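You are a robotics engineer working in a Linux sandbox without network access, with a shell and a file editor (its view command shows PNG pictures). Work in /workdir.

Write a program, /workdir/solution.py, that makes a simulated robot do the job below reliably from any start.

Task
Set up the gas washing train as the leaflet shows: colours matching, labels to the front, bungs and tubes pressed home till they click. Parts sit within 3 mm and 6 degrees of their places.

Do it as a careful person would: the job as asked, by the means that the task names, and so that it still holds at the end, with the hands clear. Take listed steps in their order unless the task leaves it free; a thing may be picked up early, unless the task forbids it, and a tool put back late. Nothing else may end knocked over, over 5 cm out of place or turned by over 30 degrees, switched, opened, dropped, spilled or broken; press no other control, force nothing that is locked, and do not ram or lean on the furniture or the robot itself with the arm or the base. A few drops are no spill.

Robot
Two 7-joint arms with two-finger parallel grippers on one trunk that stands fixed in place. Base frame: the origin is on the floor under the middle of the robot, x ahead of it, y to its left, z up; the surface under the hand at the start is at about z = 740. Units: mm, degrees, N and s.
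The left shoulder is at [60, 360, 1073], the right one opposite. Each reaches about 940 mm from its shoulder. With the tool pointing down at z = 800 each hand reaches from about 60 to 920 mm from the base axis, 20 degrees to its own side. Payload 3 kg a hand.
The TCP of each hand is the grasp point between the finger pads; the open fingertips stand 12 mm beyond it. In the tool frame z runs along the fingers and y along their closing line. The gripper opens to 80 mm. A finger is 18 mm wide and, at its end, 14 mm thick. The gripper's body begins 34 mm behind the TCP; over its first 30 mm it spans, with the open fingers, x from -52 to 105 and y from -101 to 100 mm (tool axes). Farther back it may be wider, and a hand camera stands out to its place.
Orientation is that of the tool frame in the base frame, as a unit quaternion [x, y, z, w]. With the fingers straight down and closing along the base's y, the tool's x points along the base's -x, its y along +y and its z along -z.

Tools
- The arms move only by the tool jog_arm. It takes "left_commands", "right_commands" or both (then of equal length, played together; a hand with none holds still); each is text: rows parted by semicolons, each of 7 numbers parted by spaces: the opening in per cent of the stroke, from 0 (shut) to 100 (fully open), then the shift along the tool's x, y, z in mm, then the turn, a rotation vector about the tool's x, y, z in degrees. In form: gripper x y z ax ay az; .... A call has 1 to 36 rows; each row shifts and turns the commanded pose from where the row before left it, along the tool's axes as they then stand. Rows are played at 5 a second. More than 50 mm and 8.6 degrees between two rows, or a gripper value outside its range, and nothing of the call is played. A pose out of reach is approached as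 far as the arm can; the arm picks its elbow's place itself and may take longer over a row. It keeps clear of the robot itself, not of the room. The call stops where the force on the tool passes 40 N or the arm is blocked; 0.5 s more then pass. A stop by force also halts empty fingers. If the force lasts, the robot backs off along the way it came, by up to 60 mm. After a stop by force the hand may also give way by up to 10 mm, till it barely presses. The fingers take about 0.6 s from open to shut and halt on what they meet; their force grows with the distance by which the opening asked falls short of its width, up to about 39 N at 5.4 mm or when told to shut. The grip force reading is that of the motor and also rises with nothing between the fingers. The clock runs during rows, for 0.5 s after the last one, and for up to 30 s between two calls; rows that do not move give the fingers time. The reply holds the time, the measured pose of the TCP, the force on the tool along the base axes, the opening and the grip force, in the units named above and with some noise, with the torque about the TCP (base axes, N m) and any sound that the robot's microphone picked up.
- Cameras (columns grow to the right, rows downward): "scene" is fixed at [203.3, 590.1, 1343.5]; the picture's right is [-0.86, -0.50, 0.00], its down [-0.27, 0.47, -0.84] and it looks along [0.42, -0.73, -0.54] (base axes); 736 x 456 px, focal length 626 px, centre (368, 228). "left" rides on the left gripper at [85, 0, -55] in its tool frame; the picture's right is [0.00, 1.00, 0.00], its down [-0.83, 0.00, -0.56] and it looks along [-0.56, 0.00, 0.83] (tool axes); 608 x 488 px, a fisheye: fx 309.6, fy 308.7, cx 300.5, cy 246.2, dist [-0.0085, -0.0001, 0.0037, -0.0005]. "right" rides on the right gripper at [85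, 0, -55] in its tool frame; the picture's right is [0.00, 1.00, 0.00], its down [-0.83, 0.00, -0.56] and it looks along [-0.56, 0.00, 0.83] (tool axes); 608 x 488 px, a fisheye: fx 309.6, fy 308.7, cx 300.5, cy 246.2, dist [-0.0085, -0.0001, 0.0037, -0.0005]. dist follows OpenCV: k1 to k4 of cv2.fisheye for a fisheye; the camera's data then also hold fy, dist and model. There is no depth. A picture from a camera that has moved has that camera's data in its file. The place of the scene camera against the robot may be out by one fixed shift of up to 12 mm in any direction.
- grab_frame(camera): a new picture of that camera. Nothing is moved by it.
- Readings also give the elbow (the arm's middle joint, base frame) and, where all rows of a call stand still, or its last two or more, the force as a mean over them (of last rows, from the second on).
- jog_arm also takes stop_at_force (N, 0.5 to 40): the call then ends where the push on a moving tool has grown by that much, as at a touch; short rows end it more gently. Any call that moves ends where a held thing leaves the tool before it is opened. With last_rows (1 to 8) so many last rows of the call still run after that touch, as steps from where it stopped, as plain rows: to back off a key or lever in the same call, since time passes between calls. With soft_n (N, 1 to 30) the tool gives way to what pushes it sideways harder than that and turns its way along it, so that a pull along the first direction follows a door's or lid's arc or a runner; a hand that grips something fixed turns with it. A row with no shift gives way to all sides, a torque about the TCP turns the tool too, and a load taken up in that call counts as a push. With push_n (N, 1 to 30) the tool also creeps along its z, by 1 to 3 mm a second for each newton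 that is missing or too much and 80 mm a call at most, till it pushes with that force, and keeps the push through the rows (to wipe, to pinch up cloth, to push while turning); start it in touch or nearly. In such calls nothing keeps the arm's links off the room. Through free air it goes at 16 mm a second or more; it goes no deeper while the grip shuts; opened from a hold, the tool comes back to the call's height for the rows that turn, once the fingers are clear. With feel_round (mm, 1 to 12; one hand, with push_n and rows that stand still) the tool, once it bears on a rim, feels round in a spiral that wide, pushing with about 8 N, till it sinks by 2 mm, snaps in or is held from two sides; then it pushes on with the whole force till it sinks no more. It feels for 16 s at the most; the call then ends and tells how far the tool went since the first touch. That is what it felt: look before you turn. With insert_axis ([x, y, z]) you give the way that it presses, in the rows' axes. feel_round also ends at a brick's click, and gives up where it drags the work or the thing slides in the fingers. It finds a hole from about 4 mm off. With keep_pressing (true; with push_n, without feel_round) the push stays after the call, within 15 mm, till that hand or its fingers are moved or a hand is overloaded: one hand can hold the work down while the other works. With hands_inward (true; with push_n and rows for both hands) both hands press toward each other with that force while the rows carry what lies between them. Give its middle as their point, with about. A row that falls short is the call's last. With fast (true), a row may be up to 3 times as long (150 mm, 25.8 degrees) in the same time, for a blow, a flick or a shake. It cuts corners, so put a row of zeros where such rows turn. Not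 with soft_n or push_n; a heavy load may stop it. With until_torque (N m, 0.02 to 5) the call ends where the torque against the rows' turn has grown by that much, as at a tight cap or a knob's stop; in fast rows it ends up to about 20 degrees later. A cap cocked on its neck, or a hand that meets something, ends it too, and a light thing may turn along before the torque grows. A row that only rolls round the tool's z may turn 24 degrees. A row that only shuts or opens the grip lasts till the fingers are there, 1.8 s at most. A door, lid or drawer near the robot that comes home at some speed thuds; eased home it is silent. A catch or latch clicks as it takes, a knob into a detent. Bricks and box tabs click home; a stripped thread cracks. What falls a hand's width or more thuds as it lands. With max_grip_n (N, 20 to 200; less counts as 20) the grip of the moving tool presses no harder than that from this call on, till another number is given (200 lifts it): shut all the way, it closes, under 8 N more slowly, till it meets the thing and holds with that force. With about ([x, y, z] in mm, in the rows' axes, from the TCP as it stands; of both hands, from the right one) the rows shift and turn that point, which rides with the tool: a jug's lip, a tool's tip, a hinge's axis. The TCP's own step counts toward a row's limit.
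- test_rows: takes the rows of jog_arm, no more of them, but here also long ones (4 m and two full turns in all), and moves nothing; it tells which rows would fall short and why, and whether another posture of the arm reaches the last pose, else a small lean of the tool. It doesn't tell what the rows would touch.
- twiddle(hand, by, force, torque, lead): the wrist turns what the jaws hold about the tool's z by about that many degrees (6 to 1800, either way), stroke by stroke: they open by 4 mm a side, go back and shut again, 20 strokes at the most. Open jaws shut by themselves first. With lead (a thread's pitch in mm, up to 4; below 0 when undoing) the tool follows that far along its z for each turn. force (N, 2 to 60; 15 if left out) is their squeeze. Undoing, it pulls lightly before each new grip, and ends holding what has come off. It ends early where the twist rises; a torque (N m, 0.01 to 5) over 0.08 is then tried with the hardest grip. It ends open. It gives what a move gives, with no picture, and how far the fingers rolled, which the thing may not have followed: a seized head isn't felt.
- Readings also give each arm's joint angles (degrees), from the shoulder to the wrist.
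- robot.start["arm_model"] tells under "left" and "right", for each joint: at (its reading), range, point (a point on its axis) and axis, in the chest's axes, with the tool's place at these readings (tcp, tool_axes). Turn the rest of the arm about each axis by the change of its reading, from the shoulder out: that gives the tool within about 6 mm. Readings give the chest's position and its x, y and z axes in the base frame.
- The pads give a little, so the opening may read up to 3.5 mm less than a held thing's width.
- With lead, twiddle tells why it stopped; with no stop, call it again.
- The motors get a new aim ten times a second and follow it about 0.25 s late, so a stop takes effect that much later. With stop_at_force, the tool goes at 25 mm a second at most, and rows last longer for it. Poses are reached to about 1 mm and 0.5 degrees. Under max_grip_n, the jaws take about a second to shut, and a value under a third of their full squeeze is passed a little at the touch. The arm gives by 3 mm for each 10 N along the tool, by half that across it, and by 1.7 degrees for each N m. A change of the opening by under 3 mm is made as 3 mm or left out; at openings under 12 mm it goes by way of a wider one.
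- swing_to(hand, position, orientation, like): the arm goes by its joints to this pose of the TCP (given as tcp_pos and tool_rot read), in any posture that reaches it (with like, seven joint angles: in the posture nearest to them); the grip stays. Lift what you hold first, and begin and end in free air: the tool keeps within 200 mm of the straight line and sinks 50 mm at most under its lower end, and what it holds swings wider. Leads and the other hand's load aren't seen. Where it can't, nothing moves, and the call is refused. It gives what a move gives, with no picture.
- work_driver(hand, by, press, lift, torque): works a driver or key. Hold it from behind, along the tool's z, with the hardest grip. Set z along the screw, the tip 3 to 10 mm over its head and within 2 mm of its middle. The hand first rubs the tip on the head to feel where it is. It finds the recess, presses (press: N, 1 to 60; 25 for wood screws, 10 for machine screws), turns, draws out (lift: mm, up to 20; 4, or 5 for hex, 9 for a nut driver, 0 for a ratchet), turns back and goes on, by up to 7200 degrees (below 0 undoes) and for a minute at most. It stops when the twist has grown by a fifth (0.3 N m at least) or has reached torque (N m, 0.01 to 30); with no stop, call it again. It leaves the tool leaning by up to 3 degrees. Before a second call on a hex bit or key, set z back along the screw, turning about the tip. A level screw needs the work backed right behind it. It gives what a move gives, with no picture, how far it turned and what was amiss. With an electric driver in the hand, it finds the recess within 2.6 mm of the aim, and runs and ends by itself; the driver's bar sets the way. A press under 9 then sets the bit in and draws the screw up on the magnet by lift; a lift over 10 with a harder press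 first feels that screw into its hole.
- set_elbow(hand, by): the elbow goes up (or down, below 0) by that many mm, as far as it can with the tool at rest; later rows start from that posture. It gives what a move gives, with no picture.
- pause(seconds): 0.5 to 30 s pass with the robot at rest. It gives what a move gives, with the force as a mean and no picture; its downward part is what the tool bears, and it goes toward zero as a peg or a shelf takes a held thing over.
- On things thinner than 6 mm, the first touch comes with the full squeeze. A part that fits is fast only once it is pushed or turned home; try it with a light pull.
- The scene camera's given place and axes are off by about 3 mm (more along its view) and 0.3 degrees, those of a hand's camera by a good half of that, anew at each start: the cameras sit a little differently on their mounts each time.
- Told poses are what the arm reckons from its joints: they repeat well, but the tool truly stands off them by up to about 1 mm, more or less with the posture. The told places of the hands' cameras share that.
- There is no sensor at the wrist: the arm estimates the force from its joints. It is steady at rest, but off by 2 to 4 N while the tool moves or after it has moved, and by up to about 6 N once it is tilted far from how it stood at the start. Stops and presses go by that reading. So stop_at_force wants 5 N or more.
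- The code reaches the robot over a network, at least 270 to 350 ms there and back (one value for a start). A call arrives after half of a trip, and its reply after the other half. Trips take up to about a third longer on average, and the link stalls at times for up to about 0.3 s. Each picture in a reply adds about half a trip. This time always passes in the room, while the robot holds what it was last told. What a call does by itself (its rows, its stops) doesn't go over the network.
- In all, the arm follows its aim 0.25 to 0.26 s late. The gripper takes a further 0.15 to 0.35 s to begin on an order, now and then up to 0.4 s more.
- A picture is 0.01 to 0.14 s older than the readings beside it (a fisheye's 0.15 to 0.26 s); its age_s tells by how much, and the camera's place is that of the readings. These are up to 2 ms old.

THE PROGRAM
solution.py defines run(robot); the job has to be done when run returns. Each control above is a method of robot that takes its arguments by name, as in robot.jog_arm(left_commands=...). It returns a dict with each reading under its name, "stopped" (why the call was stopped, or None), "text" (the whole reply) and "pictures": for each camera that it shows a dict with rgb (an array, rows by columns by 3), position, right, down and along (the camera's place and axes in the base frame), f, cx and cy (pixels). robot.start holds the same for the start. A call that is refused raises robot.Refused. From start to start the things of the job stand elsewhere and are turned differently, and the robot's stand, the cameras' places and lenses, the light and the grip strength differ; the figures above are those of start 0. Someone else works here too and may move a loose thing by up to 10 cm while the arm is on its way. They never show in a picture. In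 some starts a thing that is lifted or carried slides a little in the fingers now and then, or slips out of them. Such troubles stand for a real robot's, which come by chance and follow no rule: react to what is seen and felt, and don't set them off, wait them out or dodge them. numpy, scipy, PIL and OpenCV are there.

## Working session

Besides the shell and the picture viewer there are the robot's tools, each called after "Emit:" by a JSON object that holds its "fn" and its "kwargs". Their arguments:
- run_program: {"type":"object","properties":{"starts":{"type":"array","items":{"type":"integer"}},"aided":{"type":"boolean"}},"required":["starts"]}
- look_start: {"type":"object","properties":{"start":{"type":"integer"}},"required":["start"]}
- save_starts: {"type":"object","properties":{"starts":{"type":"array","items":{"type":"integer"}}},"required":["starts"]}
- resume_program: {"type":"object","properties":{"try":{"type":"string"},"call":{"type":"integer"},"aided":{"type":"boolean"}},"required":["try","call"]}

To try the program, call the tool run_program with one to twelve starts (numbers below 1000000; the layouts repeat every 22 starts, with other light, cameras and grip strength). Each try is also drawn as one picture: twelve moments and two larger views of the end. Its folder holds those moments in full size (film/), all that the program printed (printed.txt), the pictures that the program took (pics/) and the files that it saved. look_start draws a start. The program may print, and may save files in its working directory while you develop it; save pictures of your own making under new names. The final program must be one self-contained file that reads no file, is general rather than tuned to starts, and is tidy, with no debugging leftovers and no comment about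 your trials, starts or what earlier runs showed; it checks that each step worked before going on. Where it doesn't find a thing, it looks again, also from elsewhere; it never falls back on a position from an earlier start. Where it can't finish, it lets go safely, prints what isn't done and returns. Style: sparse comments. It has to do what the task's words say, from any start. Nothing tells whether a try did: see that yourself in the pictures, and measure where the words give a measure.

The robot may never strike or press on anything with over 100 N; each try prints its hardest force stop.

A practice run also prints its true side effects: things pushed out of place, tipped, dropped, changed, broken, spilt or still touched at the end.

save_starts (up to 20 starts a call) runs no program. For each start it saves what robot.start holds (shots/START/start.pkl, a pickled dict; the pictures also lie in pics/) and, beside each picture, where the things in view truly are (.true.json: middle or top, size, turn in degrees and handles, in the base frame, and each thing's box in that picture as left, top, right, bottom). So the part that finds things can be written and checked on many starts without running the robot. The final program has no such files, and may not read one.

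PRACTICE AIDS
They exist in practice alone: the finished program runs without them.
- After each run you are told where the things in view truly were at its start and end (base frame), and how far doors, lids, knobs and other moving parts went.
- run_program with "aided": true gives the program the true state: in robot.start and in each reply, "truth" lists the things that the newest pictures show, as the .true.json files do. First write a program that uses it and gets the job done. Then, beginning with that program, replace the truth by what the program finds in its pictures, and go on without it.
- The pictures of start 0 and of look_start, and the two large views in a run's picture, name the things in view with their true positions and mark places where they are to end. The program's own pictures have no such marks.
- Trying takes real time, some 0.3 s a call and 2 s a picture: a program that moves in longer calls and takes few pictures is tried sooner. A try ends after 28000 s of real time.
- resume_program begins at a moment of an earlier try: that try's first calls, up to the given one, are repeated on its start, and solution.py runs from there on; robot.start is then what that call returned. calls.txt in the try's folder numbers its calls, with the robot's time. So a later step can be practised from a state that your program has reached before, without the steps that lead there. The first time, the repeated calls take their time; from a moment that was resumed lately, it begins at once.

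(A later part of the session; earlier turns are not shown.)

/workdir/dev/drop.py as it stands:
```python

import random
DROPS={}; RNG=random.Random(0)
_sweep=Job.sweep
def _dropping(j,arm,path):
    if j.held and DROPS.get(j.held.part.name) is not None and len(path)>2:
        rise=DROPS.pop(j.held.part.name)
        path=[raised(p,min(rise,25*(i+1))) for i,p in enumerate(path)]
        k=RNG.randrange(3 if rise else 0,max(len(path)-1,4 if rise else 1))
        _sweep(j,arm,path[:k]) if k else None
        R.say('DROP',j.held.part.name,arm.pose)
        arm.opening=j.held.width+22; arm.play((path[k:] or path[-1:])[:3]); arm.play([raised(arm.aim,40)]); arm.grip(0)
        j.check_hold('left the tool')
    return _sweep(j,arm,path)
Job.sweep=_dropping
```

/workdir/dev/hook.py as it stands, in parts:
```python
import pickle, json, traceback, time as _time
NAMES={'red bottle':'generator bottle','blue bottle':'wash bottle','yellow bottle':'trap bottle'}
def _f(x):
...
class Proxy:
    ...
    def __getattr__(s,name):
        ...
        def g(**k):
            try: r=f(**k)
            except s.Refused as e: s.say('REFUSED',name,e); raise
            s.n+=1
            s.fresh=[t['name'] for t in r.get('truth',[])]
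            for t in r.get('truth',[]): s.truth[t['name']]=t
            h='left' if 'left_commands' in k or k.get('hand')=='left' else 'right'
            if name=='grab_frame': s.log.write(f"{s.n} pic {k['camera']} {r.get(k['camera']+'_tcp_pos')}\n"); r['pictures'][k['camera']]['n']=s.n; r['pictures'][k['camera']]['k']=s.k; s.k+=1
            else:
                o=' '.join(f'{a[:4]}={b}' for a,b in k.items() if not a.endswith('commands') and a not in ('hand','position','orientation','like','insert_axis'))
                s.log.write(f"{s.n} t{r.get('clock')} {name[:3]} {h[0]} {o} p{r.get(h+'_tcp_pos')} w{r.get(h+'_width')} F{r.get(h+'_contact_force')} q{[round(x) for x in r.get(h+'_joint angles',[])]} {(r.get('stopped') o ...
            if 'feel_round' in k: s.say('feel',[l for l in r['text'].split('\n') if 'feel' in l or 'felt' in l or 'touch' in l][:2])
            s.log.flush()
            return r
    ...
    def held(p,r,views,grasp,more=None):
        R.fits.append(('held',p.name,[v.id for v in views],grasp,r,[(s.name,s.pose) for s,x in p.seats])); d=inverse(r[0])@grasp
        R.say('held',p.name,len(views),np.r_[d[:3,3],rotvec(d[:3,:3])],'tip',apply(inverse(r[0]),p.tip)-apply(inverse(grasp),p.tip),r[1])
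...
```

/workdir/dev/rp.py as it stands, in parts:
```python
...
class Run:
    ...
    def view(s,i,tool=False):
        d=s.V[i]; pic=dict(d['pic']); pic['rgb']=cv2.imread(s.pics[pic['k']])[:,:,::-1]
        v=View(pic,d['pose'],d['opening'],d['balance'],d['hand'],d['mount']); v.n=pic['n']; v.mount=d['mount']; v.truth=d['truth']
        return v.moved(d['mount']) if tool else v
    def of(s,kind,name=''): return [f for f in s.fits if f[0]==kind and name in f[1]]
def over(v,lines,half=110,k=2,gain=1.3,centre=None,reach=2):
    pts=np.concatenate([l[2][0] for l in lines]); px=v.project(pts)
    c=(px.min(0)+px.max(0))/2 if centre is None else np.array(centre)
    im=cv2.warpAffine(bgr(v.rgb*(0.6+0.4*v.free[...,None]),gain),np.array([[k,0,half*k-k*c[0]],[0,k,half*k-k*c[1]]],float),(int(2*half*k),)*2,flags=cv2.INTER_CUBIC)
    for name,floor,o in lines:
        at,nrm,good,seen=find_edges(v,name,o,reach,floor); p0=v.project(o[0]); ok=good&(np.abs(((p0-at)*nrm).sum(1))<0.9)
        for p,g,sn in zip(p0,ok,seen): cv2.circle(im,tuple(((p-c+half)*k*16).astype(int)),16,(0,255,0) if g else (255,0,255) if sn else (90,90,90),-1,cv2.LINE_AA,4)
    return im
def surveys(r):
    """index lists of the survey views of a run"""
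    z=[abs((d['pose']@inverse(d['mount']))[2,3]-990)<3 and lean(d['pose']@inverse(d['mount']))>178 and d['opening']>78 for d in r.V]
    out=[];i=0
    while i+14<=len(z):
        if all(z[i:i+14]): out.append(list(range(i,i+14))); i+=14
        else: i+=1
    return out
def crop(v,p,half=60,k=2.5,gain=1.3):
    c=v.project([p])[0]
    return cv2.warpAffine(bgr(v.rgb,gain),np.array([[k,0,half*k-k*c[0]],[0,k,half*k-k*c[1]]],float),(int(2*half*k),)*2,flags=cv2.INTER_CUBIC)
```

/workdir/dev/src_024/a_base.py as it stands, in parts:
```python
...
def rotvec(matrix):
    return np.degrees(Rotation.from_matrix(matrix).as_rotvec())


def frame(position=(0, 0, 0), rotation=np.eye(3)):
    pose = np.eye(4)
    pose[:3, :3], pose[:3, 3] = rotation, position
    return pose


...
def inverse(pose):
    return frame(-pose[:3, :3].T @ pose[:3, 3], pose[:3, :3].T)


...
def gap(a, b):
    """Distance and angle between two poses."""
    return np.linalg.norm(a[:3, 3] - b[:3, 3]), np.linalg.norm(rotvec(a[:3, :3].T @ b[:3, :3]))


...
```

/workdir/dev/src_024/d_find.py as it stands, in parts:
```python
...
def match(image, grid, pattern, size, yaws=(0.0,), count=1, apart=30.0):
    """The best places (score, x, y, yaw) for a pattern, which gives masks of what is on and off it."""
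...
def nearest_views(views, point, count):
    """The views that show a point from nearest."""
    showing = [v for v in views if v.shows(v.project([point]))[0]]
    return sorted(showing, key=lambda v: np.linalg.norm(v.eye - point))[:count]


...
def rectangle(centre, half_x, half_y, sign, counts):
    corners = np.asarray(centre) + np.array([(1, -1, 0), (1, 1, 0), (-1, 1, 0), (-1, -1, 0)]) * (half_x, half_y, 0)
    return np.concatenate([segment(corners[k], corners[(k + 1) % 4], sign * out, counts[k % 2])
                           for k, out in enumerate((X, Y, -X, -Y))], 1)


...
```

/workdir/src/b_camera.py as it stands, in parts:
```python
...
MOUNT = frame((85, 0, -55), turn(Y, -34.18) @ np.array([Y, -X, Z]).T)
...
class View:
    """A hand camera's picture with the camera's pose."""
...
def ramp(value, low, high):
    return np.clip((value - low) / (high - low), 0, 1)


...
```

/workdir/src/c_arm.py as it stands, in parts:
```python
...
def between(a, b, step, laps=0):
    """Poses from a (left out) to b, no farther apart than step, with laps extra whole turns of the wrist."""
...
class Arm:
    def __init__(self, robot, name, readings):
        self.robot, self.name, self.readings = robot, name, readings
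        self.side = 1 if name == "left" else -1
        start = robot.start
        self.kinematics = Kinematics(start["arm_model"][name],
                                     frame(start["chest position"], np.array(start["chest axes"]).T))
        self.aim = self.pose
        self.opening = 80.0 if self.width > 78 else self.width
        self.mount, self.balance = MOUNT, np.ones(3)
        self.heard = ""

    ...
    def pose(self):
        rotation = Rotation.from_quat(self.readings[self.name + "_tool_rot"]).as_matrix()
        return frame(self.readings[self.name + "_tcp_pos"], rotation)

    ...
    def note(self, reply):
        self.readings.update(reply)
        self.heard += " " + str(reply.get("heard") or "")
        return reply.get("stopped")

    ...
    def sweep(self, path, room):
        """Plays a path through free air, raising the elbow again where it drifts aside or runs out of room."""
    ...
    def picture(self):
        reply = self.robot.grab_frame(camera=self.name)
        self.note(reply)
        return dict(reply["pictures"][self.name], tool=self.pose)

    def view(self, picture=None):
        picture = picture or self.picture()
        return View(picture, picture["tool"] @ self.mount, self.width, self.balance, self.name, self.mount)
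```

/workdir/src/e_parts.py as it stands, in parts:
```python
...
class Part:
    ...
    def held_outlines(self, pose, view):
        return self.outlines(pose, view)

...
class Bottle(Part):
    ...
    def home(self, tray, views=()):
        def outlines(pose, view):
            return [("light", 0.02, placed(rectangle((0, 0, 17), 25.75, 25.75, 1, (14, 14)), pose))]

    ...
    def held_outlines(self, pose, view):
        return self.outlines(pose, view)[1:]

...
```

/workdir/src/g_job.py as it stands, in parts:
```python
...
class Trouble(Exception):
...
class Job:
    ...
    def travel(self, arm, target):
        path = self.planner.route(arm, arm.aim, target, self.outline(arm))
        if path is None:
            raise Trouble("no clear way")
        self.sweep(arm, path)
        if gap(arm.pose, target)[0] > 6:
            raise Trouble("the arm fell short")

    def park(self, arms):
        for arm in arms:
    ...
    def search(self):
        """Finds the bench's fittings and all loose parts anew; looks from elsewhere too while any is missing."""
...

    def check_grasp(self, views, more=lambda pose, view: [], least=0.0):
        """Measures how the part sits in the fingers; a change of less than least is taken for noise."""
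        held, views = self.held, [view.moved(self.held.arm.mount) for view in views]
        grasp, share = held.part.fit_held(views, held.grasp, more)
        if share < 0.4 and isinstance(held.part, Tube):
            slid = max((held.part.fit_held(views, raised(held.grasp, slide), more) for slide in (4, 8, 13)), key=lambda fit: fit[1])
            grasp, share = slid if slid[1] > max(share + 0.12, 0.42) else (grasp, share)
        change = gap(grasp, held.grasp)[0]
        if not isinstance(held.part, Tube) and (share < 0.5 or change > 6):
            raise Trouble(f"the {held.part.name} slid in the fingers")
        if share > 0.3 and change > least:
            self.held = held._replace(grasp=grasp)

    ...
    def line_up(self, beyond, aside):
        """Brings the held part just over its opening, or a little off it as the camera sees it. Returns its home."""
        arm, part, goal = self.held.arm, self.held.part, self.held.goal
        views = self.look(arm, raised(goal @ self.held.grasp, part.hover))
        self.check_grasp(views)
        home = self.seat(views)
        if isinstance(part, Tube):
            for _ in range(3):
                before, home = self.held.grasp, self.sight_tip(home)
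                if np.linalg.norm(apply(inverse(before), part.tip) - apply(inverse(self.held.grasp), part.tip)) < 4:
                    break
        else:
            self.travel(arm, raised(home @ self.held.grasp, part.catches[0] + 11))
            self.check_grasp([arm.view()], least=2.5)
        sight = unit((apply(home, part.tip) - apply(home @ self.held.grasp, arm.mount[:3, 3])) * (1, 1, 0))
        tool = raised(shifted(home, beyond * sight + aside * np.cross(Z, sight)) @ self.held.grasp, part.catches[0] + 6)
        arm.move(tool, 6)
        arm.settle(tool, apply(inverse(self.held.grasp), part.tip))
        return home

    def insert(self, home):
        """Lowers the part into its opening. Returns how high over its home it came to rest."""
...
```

```bash
cd /workdir
W=420 ./ov 025; grep -h "CLOSE" runs/025*/log.txt | wc -l; for d in runs/025*; do grep -h "CLOSE" $d/log.txt | sed -E "s/^#[0-9]+ CLOSE/${d: -2}/; s/ tube//; s/, /,/g" | tr '\n' ';'; echo; done
```

```text
== 025_start66 |36 rbo !41-it-was |45 rbo !49-it-was |52 rbo !56-it-was |59 bbo DROP !75-slipped-out |78 ybo DROP !95-slipped-out |98 rbu DROP !114-slipped-out

== 025_start68 |36 rbo> -0 |59 rbo 0 |86 fun> 1 |104 bbo DROP !121-slipped-out |124 ybo DROP !145-slipped-out |150 rbu DROP !167-slipped-out |170 bbu DROP !188-slipped-out

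== 025_start69 |36 rbo 14 0 |61 bbo !62-fell-short |62 bbo 14 0 |88 ybo 0 |113 rbu 16 16 16 16 16 16 16 5 PT |219 bbu 0 PT |257 ybu 1 PT |287 bli DROP !305-slipped-out |308 yli DROP !324-slipped-out |327 dry DROP !343-slipped-out

== 025_start70 |36 rbo 0 |62 bbo 14 0 |93 ybo> 0 |112 ybo 14 -0 |139 rbu 1 PT |169 bbu 11 1 PT |213 ybu 1 PT |247 bli DROP !264-slipped-out |267 yli DROP !282-slipped-out |285 dry DROP !301-slipped-out

== 025_start71 |36 rbo> 0 |60 rbo 14 0 |87 bbo 14 0 |115 ybo 14 1 |142 rbu 1 PT |178 bbu 1 PT |213 ybu 1 PT |253 bli DROP !270-slipped-out |273 yli DROP !289-slipped-out |294 dry DROP !310-slipped-out !352-clear-way

== 025_start72 |36 fun> 1 |54 rbo 14 0 |80 bbo> DROP !101-slipped-out |106 rbu DROP !125-slipped-out |128 ybu DROP !143-slipped-out

== 025_start73 |36 rbo 1 |64 bbo 13 0 |95 ybo 14 -0 |123 rbu 1 PT |162 bbu 1 PT |200 ybu 11 2 PT |250 bli DROP !269-slipped-out |272 yli DROP !287-slipped-out |290 dry DROP !306-slipped-out

== 025_start75 |36 rbo 13 2 |64 bbo> !73-it-was |76 bbo> !80-it-was |83 bbo> !87-it-was |90 ybo DROP !109-slipped-out |112 rbu DROP !130-slipped-out |133 bbu DROP !150-slipped-out |154 ybu |158 ybu DROP !174-slipped-out

== 025_start76 |36 rbo 14 0 |69 bbo !85-the-fingers |93 ybo !105-the-fingers |111 rbu> 1 |137 rbu 1 PT |175 bbu -2 PF -6 PF |286 ybu -2 PF -7 PF |394 bli DROP !410-slipped-out |413 yli DROP !429-slipped-out |432 dry DROP !449-slipped-out

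== 025_start77 |36 rbo 0 |62 bbo> DROP !82-slipped-out |86 ybo> DROP !103-slipped-out |106 rbu> DROP !122-slipped-out |125 bbu DROP !141-slipped-out |145 ybu DROP !161-slipped-out

== 025_start78 |36 rbo 14 0 |62 bbo -0 |91 ybo> 0 |110 ybo -0 |139 rbu 1 PT |173 bbu 1 PT |207 ybu 1 PT |240 bli DROP !256-slipped-out |259 yli DROP !275-slipped-out |278 dry DROP !295-slipped-out

== 025_start79 |36 rbo 14 0 |67 bbo DROP !82-slipped-out |86 ybo DROP !104-slipped-out |109 rbu DROP !129-slipped-out |133 bbu DROP !151-slipped-out |154 ybu DROP !173-slipped-out

43
66 blue bottle [43,44] T[619,145,782] y-39 l0;66 yellow bottle [45,46] T[621,-85,806] y-99 l0;66 red bung [47,48] T[725,95,753] y-112 l180;
68 blue bottle [52,53] T[569,76,782] y143 l0;68 yellow bottle [54,55] T[686,9,806] y-89 l0;68 red bung [56,57] T[710,248,753] y95 l180;68 blue bung [58,59] T[765,-44,753] y-44 l0;
69 blue link [94,95] T[726,403,745] y0 l88;69 yellow link [96,97] T[761,221,784] y100 l139;69 drying [98,99] T[705,-15,749] y-9 l90;
70 blue link [79,80] T[786,310,745] y138 l88;70 yellow link [81,82] T[754,132,747] y98 l90;70 drying [83,84] T[708,-8,749] y173 l90;
71 blue link [76,77] T[726,297,745] y152 l88;71 drying [78,79] T[796,69,749] y86 l90;
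72 blue bottle [46,47] T[615,27,806] y92 l0;72 red bung [48,49] T[553,175,753] y-92 l0;72 yellow bung [50,51] T[597,-112,753] y-107 l0;
73 blue link [76,77] T[555,238,745] y99 l88;73 yellow link [78,79] T[712,103,790] y109 l150;73 drying [80,81] T[646,18,749] y14 l90;
75 yellow bottle [55,56] T[553,142,765] y86 l90;75 red bung [57,58] T[657,351,753] y-89 l0;75 blue bung [59,60] T[675,-29,768] y-77 l142;75 yellow bung [61,62] T[650,-154,753] y85 l0;
76 blue bottle [70,71] T[738,243,782] y-138 l0;76 yellow bottle [72,73] T[647,301,782] y-71 l0;76 blue link [74,75] T[652,314,745] y161 l88;76 yellow link [76,77] T[721,79,745] y133 l88;76 drying [78,79] T[733,-167,751] y-55 l92;
77 blue bottle [49,50] T[453,-54,782] y-83 l0;77 yellow bottle [51,52] T[657,194,765] y66 l90;77 red bung [53,54] T[729,231,753] y-74 l0;77 blue bung [55,56] T[660,-198,753] y22 l0;77 yellow bung [57,58] T[527,-199,753] y73 l180;
78 blue link [76,77] T[657,294,745] y-176 l88;78 yellow link [78,79] T[668,259,749] y-175 l91;78 drying [80,81] T[635,1,773] y153 l90;
79 blue bottle [49,50] T[535,330,782] y116 l0;79 yellow bottle [51,52] T[354,120,765] y-151 l90;79 red bung [53,54] T[794,308,758] y174 l84;79 blue bung [55,56] T[584,-33,764] y-90 l84;79 yellow bung [57,58] T[477,-166,753] y-92 l0;
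```

```bash
cd /workdir && Q=1 ./lg 025_start69 58 63 170 | cut -c1-170; ./lg 025_start69 113 165 130 | grep -E "^#|stop=7" | sed -E 's/ w[0-9.]+ / /' | head -24;  ./lg 025_start76 69 106 130 | grep -E "^#"; grep -E "^(3[7-9]|4[0-3]) " runs/025_start76/log.txt | cut -c1-70
```

```text
58 jog r push=10 feel=4 p[634.4,150.4,802.2] w49.8 F[1.6,-7.5,9.0] q[38,61,6,64,-7,56,43]  
#58 feel ['the right tool went since the first touch: [-1.1,0.8,0.1]']
59 jog r stop=12 p[634.5,150.4,802.1] w49.8 F[2.3,-7.9,12.0] q[38,61,6,63,-7,56,43]  
#59 lower 0.40
60 jog r  p[634.5,150.3,802.2] w60.8 F[-0.6,-0.1,-0.5] q[38,61,6,64,-7,56,43]  
61 jog r  p[631.1,152.6,868.3] w60.8 F[0.2,0.5,-0.8] q[38,54,6,66,-6,60,43]  
#61 === MOVE blue bottle left fit 3.24 tool [709.6 350.1 797.0 y-164.9 l180.0] to [635.1 59.1 803.0 y-179.9 l180.0] cpu10
62 jog r  p[446.3,-352.1,1100.9] w60.8 F[-0.9,-0.2,0.4] q[10,-30,-8,144,-4,66,4]  
#62 !!! TROUBLE the arm fell short
#62 === MOVE blue bottle left fit 3.24 tool [709.6 350.1 797.0 y-164.9 l180.0] to [635.1 59.1 803.0 y-179.9 l180.0] cpu11
63 jog l  p[700.6,385.1,872.9] w80.0 F[1.0,-0.6,-0.2] q[-7,30,5,106,-3,43,15]  
#113 === MOVE red bung left fit 1.47 tool [664.0 265.7 768.0 y-153.9 l180.0] to [635.3 149.1 846.0 y-179.9 l180.0] cpu18
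#120 refit red bung 2 [663.9 266.8 766.0 y-64.5 l0.0] 0.70 1.00 T[664,267,753] y-64 l0
#124 refit red bung 3 [663.6 266.8 766.0 y-65.8 l0.0] 0.69 1.00 T[664,267,753] y-64 l0
#135 held red bung 2 [-0.1,-0.0,0.8,-0.1,-1.3,-1.6] tip [-0.1,-0.0,0.8] 0.97
#135 home red bung [635.1 150.0 844.0 y-89.9 l0.0] vs tray [0.1,0.9]
#137 held red bung 1 [-0.0,0.1,-4.9,-0.7,1.7,3.2] tip [0.0,0.2,-4.9] 0.76
139 jog l stop=7 p[635.8,149.7,857.5] F[0.1,1.0,-0.1] STOP4 force
#139 lower 16.31
#144 held red bung 2 [-0.1,0.0,0.0,-0.8,0.5,-0.9] tip [-0.1,-0.0,0.0] 0.90
#144 home red bung [634.7 149.0 844.0 y-89.9 l0.0] vs tray [-0.3,-0.1]
#146 held red bung 1 [-0.0,-0.0,0.0,-0.3,0.0,-0.0] tip [-0.0,-0.0,0.0] 0.82
149 jog l stop=7 p[636.5,148.8,857.1] F[1.2,0.4,0.2] STOP7 force
#149 lower 15.88
#154 held red bung 2 [-0.1,-0.0,0.1,-0.1,-0.2,-0.0] tip [-0.1,-0.0,0.1] 0.87
#154 home red bung [634.7 149.7 844.0 y-89.9 l0.0] vs tray [-0.3,0.6]
#156 held red bung 1 [-0.0,0.0,0.0,0.1,0.2,-0.1] tip [-0.1,0.1,0.0] 0.85
159 jog l stop=7 p[634.1,149.9,856.9] F[0.5,-0.4,0.5] STOP3 force
#159 lower 15.62
#164 held red bung 2 [-0.1,-0.0,0.1,-0.2,0.0,-0.4] tip [-0.1,-0.0,0.1] 0.87
#164 home red bung [634.6 149.8 844.0 y-89.9 l0.0] vs tray [-0.4,0.7]
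#69 === MOVE blue bottle left fit 3.24 tool [737.5 243.1 797.0 y140.3 l180.0] to [585.1 9.8 803.0 y-179.9 l180.0] cpu12
#76 refit blue bottle 2 [737.2 243.1 740.0 y-130.8 l0.0] 0.51 0.88 T[737,243,782] y-130 l0
#80 refit blue bottle 3 [737.3 243.3 740.0 y-130.4 l0.0] 0.53 0.66 T[737,243,782] y-130 l0
#85 !!! TROUBLE the blue bottle slid in the fingers
#93 === MOVE yellow bottle left fit 3.33 tool [644.7 299.2 797.0 y-160.1 l165.0] to [580.9 -80.2 803.0 y-179.9 l165.0] cpu15
#97 refit yellow bottle 2 [648.8 300.5 740.0 y-71.9 l0.0] 0.64 0.84 T[649,301,782] y-71 l0
#101 refit yellow bottle 3 [648.9 300.6 740.0 y-71.0 l0.0] 0.61 0.65 T[649,301,782] y-71 l0
#105 !!! TROUBLE the yellow bottle slid in the fingers
37 t71.9 jog r  p[752.8, -355.9, 873.3] w80.0 F[2.3, 0.6, 1.4] q[-7, 3
38 pic right None
39 t73.8 jog r  p[772.8, -283.5, 872.0] w80.0 F[0.4, -0.7, -0.8] q[-2,
40 pic right None
41 t76.6 jog r  p[772.7, -283.0, 872.1] w66.0 F[0.9, -0.7, -0.6] q[-2,
42 t78.0 jog r  p[762.4, -320.7, 872.5] w66.0 F[1.5, 0.1, 0.6] q[-5, 4
43 t81.0 jog r stop=12 p[762.9, -320.3, 822.5] w66.0 F[1.7, 0.1, 1.7] 
```

```bash
cd /workdir && export OMP_NUM_THREADS=1 OPENBLAS_NUM_THREADS=1; ./lg 025_start76 81 85 170;  ./lg 025_start76 102 105 170; ./lg 025_start69 125 137 120 | grep -v "^#"; cat > /tmp/a.py <<'E'
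import sys; sys.path.insert(0,'/workdir/dev')
from rp import *
ims=[]
r=Run('025_start69'); part=r.parts['red bung']; fs=r.of('held','red bung')
for f in fs[:3]:
    for i in f[2][-1:]:
        v=r.view(i,True); ims.append(over(v,part.held_outlines(inverse(f[4][0]),v),half=90,k=2.2,centre=(300,300)))
cv2.imwrite('view/m.png',np.hstack(ims))
E
python3 /tmp/a.py
```

```text
81 jog l stop=9 p[736.5,243.2,797.0] w66.0 F[0.0,0.9,2.3]  
82 jog l  p[736.2,243.6,796.2] w49.8 F[-0.4,0.5,2.5]  
83 jog l stop=14 p[736.9,243.3,830.1] w49.8 F[0.2,-0.9,-3.1]  
84 jog l  p[690.2,136.3,829.5] w42.8 F[1.0,1.6,-0.1]  
85 jog l  p[690.3,136.5,829.5] w42.8 F[1.1,1.6,0.1]  
#85 !!! TROUBLE the blue bottle slid in the fingers
102 jog l stop=9 p[644.3,299.2,797.2] w65.8 F[0.7,0.0,-0.2]  
103 jog l  p[644.3,299.1,797.3] w49.8 F[1.1,0.0,-0.1]  
104 jog l stop=14 p[645.0,298.9,829.2] w44.9 F[1.9,-0.1,-1.6]  
105 jog l  p[644.9,298.8,830.0] w44.9 F[1.7,-0.8,-1.1]  
#105 !!! TROUBLE the yellow bottle slid in the fingers
125 jog l stop=9 p[664.0,266.2,767.3] w54.9 F[0.5,-0.3,-0.5]  
126 jog l  p[664.0,266.2,767.7] w34.1 F[0.5,-0.5,-0.5]  
127 jog l stop=14 p[663.4,266.2,797.4] w34.1 F[0.4,-0.4,0.5]  
128 jog l  p[580.3,276.6,822.2] w34.1 F[0.9,-1.1,-1.1]  
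129 jog l  p[470.3,291.2,823.4] w34.1 F[1.2,0.4,-0.4]  
130 jog l  p[471.1,290.2,823.1] w34.1 F[0.1,0.0,-0.7]  
131 jog l  p[565.0,231.4,853.3] w34.1 F[0.1,-0.4,0.0]  
132 jog l  p[636.1,186.8,875.2] w34.1 F[0.8,-0.2,-0.2]  
134 jog l  p[635.7,111.6,875.5] w34.1 F[0.5,-0.5,0.0]  
136 jog l  p[635.2,150.0,869.2] w36.1 F[-0.1,-1.8,-1.4]  
```

View /workdir/view/m.png

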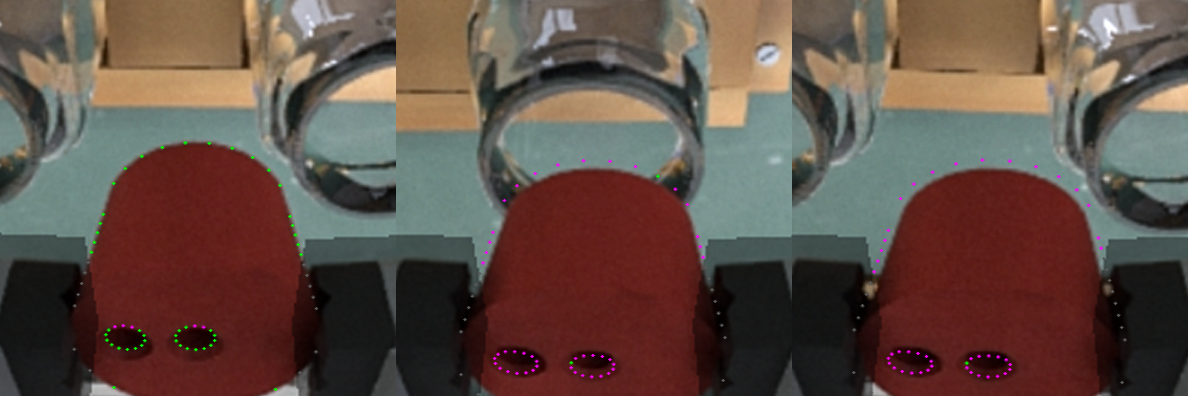

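```bash
cd /workdir && export OMP_NUM_THREADS=1 OPENBLAS_NUM_THREADS=1; cat > /tmp/a.py <<'E'
import glob,re,json,numpy as np
D={}
for f in sorted(glob.glob('/workdir/runs/02[45]*/log.txt')):
    for l in open(f):
        m=re.match(r'#(\d+) held \w+ (bung|bottle) (\d) (\[.*?\]) tip (\[.*?\]) ([\d.]+)',l)
        if m: D.setdefault((m[2],m[3]),[]).append((np.linalg.norm(json.loads(m[4])[:3]),float(m[6])))
for k,v in D.items(): v=np.array(v); print(k,len(v),np.sort(v[:,0])[-8:].round(1),'share',np.sort(v[:,1])[:5])
# where the bottle ends after feel_round, in the tool frame
for f in sorted(glob.glob('/workdir/runs/02[45]*/log.txt')):
    out=[]
    for l in open(f):
        m=re.search(r'first touch: (\[.*?\])',l)
        if m: out.append(json.loads(m[1])[:2])
    print(f.split('/')[-2][-2:],out,end='; ')
E
python3 /tmp/a.py; grep -h "MOVE.*bottle.*fit" runs/025*/log.txt | sed -E 's/.* to //; s/.* y/y/' | cut -d' ' -f1,2 | sort | uniq -c
```

```text
('bottle', '2') 44 [0.8 0.8 0.9 1.  1.  1.1 1.1 1.7] share [0.58 0.93 0.93 0.96 0.97]
('bottle', '1') 44 [0.1 0.1 0.1 0.1 0.1 0.1 0.2 0.5] share [0.97 1.   1.   1.   1.  ]
('bung', '2') 54 [1.  1.  1.1 1.1 1.2 1.3 1.4 2. ] share [0.65 0.67 0.69 0.71 0.73]
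('bung', '1') 54 [0.3 0.3 0.3 0.4 0.4 0.9 1.1 4.9] share [0.61 0.63 0.69 0.7  0.7 ]
59 [[-0.9, 0.4], [-1.1, 0.1], [-1.3, 0.1]]; 60 [[0.3, -1.2], [0.9, -0.3]]; 61 [[-1.1, -0.9], [-1.2, 0.1]]; 62 []; 63 [[-1.7, -1.0], [-0.7, -1.2], [-0.8, -0.4]]; 65 [[-1.0, 0.3], [-1.7, 0.2], [-1.3, -0.9]]; 67 [[-1.1, -1.4]]; 74 []; 66 []; 68 []; 69 [[-1.1, 0.8], [-1.4, -0.6]]; 70 [[-1.2, -0.8], [-1.1, -1.0]]; 71 [[-1.1, 0.4], [0.5, 1.5], [-0.4, -0.9]]; 72 [[-1.3, 0.4]]; 73 [[-2.2, -0.8], [-0.3, -0.6]]; 75 [[-8.3, 0.3]]; 76 [[-0.2, -0.6]]; 77 []; 78 [[-1.3, 0.0]]; 79 [[-0.3, 1.1]];       3 y-179.7 l180.0]
      1 y-179.8 l165.0]
      8 y-179.8 l180.0]
      1 y-179.9 l165.0]
     16 y-179.9 l180.0]
      2 y-180.0 l165.0]
      3 y-180.0 l180.0]
```

```bash
cd /workdir && export OMP_NUM_THREADS=1 OPENBLAS_NUM_THREADS=1; python3 - <<'E'
def sub(f,a,b,n=1):
    s=open(f).read(); assert s.count(a)>=1,(f,a); open(f,'w').write(s.replace(a,b) if n==0 else s.replace(a,b,n))
sub('src/c_arm.py','''        reply = self.robot.grab_frame(camera=self.name)
        self.note(reply)
        return dict(reply["pictures"][self.name], tool=self.pose)
''','''        picture = self.robot.grab_frame(camera=self.name)["pictures"][self.name]
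        u, _, vt = np.linalg.svd(np.array([picture["right"], picture["down"], picture["along"]], float).T)
        tool = frame(picture["position"], u @ vt) @ inverse(MOUNT)
        self.offsets.append(np.r_[(self.pose - tool)[:3, 3], rotvec(self.pose[:3, :3] @ tool[:3, :3].T)])
        return dict(picture, tool=tool)
''')
sub('src/c_arm.py','''        picture = picture or self.picture()
        return View(picture, picture["tool"] @ self.mount, self.width''','''        """A view whose pose agrees with the arm's readings, which stand off the pictures' data by a steady bit."""
        picture = picture or self.picture()
        offset, tool = np.median(self.offsets, 0), picture["tool"]
        tool = frame(tool[:3, 3] + offset[:3], Rotation.from_rotvec(np.radians(offset[3:])).as_matrix() @ tool[:3, :3])
        return View(picture, tool @ self.mount, self.width''')
sub('src/c_arm.py','self.mount, self.balance = MOUNT, np.ones(3)','self.mount, self.balance, self.offsets = MOUNT, np.ones(3), []')
sub('src/e_parts.py','rectangle((0, 0, 17), 25.75','rectangle((0, 0, 18.3), 25.75')
sub('src/g_job.py','''        if gap(arm.pose, target)[0] > 6:
            raise Trouble("the arm fell short")''','''        if gap(arm.pose, target)[0] > 6:
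            self.sweep(arm, between(arm.aim, target, 10))
        if gap(arm.pose, target)[0] > 6:
            raise Trouble("the arm fell short")''')
sub('src/g_job.py','''more=lambda pose, view: [], least=0.0):
        """Measures how the part sits in the fingers; a change of less than least is taken for noise."""''','''more=lambda pose, view: [], adopt=True):
        """Measures how the part sits in the fingers."""''')
sub('src/g_job.py','''        change = gap(grasp, held.grasp)[0]
        if not isinstance(held.part, Tube) and (share < 0.5 or change > 6):
            raise Trouble(f"the {held.part.name} slid in the fingers")
        if share > 0.3 and change > least:''','''        if not isinstance(held.part, Tube) and (share < 0.5 or gap(grasp, held.grasp)[0] > (4 if adopt else 2.2)):
            raise Trouble(f"the {held.part.name} slid in the fingers")
        if share > 0.3 and adopt:''')
sub('src/g_job.py','least=2.5)','adopt=False)')
sub('dev/hook.py',''' {r.get(k['camera']+'_tcp_pos')}''','')
E
cat > dev/fall.py <<'E'
import sys,re,json; sys.path.insert(0,'/workdir/dev')
from rp import *
from st import state
NAMES={'red bottle':'generator bottle','blue bottle':'wash bottle','yellow bottle':'trap bottle'}
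def samples(kind='',runs='025'):
    for d in sorted(glob.glob(f'/workdir/runs/{runs}*')):
        r=None; drops={}
        for l in open(d+'/log.txt'):
            m=re.match(r'#\d+ DROP (.*) \[(\S+) (\S+) (\S+) ',l)
            if m: drops[m[1]]=np.array([float(m[k]) for k in (2,3,4)])
            m=re.match(r'#\d+ CLOSE (.*) (\[\d+, \d+\]) T\S*?(\[.*?\]) y(\S+) l(\S+)',l)
            if m and kind in m[1]:
                r=r or Run(d.split('/')[-1])
                yield dict(run=r,id=d[-2:],name=m[1],close=json.loads(m[2]),centre=np.array(json.loads(m[3]),float),yaw=float(m[4]),tilt=float(m[5]),drop=drops.get(m[1]))
def tag(im,t): cv2.putText(im,t,(3,14),0,0.45,(255,255,255),1,cv2.LINE_AA); return im
def sheet(ims,n,f='view/m.png'):
    ims=ims+[ims[0]*0]*(-len(ims)%n); cv2.imwrite('/workdir/'+f,np.vstack([np.hstack(ims[i:i+n]) for i in range(0,len(ims),n)]))
E
cat > /tmp/a.py <<'E'
import sys; sys.path.insert(0,'/workdir/dev')
from fall import *
ims=[]
for kind in ('link','drying','bottle','bung'):
  for s in samples(kind):
    if s['tilt']==0 and (kind=='bung' or s['centre'][2]<790): continue
    v=s['run'].view(s['close'][0]); half=120 if kind=='link' else 90
    ims.append(tag(crop(v,s['centre'],half,120/half),s['id']+' '+s['name'][:8]))
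print(len(ims)); sheet(ims,6)
E
python3 /tmp/a.py
```

```text
29
```

View /workdir/view/m.png

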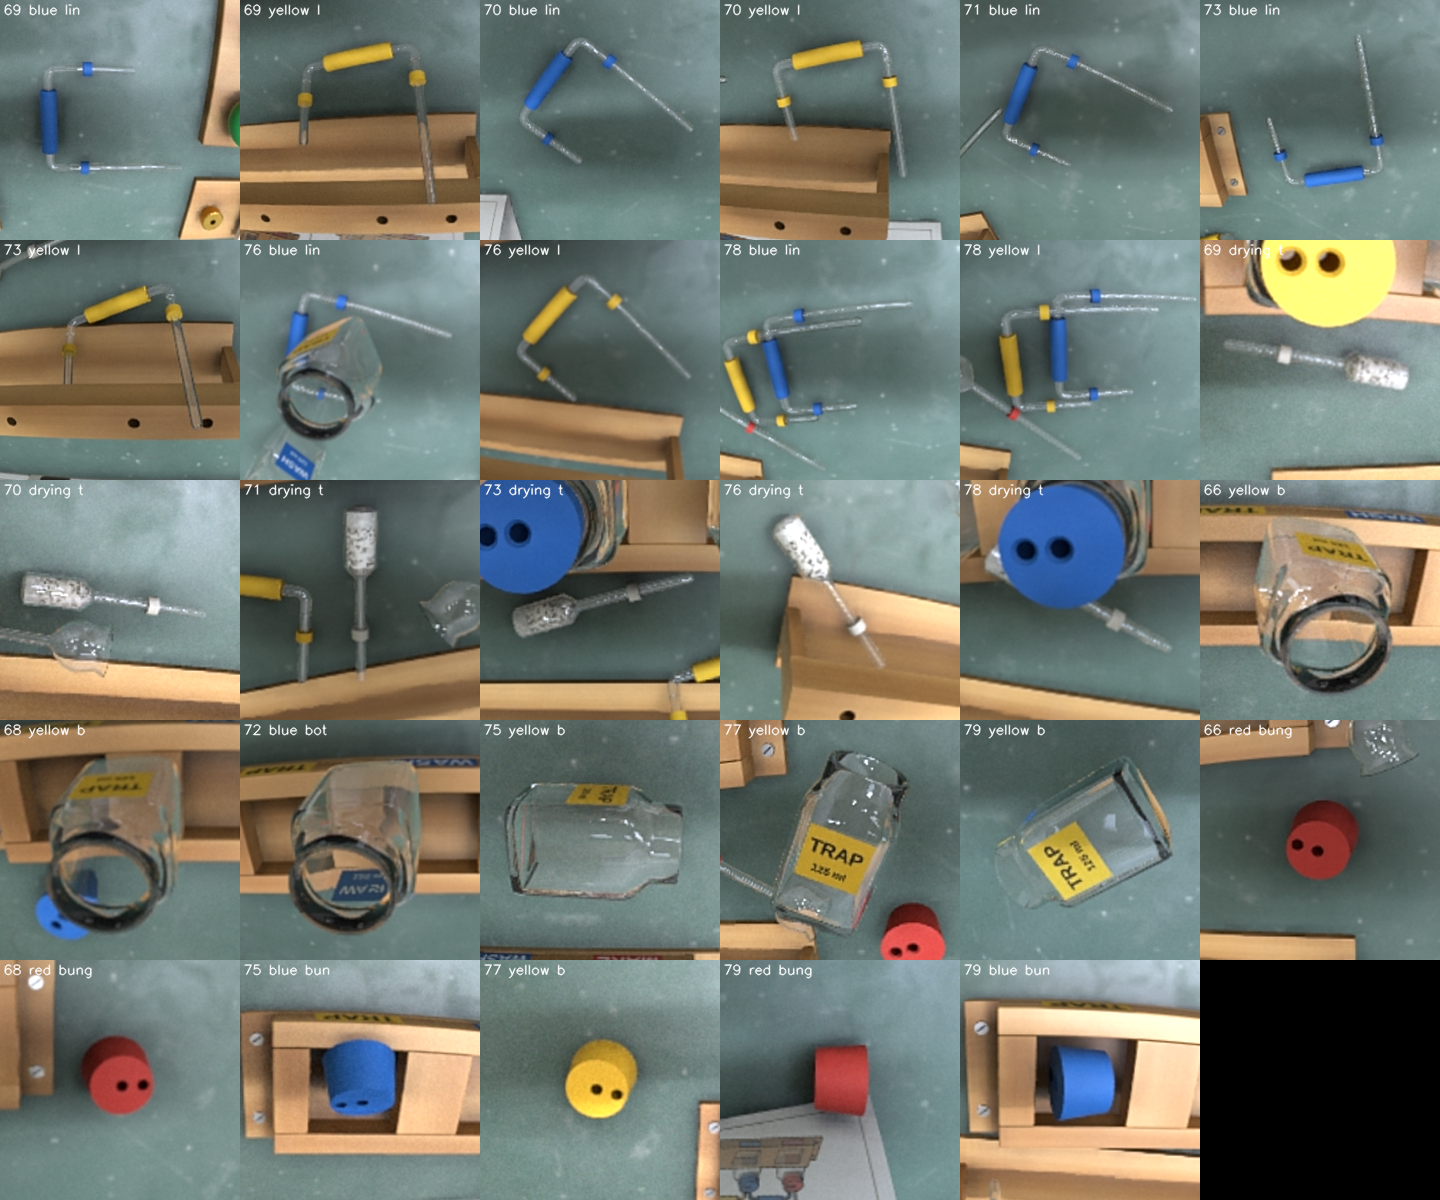

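```bash
cd /workdir && export OMP_NUM_THREADS=1 OPENBLAS_NUM_THREADS=1; cat >> dev/fall.py <<'E'
def old_samples():
    for run,name,after in (('022_start51','yellow bottle',97),('023_start58','yellow bottle',197),('024_start62','yellow bottle',106),('024_start65','blue link tube',244),('024_start65','drying tube',572)):
        r=Run(run); sv=[s for s in surveys(r) if r.V[s[0]]['pic']['n']>after][0]
        t=[r.V[i]['truth'].get(NAMES.get(name,name)) for i in sv]; t=[x for x in t if x][-1]
        yield dict(run=r,id=run[-2:],name=name,close=None,centre=np.array(t['centre'],float),yaw=t['yaw'],tilt=t['tilt'],drop=np.array(t['centre'],float),survey=sv)
def survey_of(s):
    if 'survey' not in s:
        r=s['run']; first=min(json.loads(m) [0] for m in re.findall(r'CLOSE .* (\[\d+, \d+\]) T',open(r.dir+'/log.txt').read())); s['survey']=list(range(first-14,first))
    return [s['run'].view(i) for i in s['survey']]
E
cat > /tmp/a.py <<'E'
import sys; sys.path.insert(0,'/workdir/dev')
from fall import *
ims=[]
for s in [s for s in list(samples('bottle'))+list(old_samples()) if 'bottle' in s['name'] and s['tilt']>45]:
    vs=nearest_views(survey_of(s),s['centre'],3)
    for v in vs[:2]:
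        ims.append(tag(crop(v,s['centre'],65,1.85),s['id']))
        l=np.log(cv2.GaussianBlur(v.rgb,(0,0),0.8)+6); g=ramp(l[...,0]-l[...,1],-0.22,-0.06)
        w=copy.copy(v); w.rgb=np.dstack([g*196]*3); ims.append(crop(w,s['centre'],65,1.85))
sheet([i[:240,:240] for i in ims],8)
E
python3 /tmp/a.py
```

```text
(no output)
```

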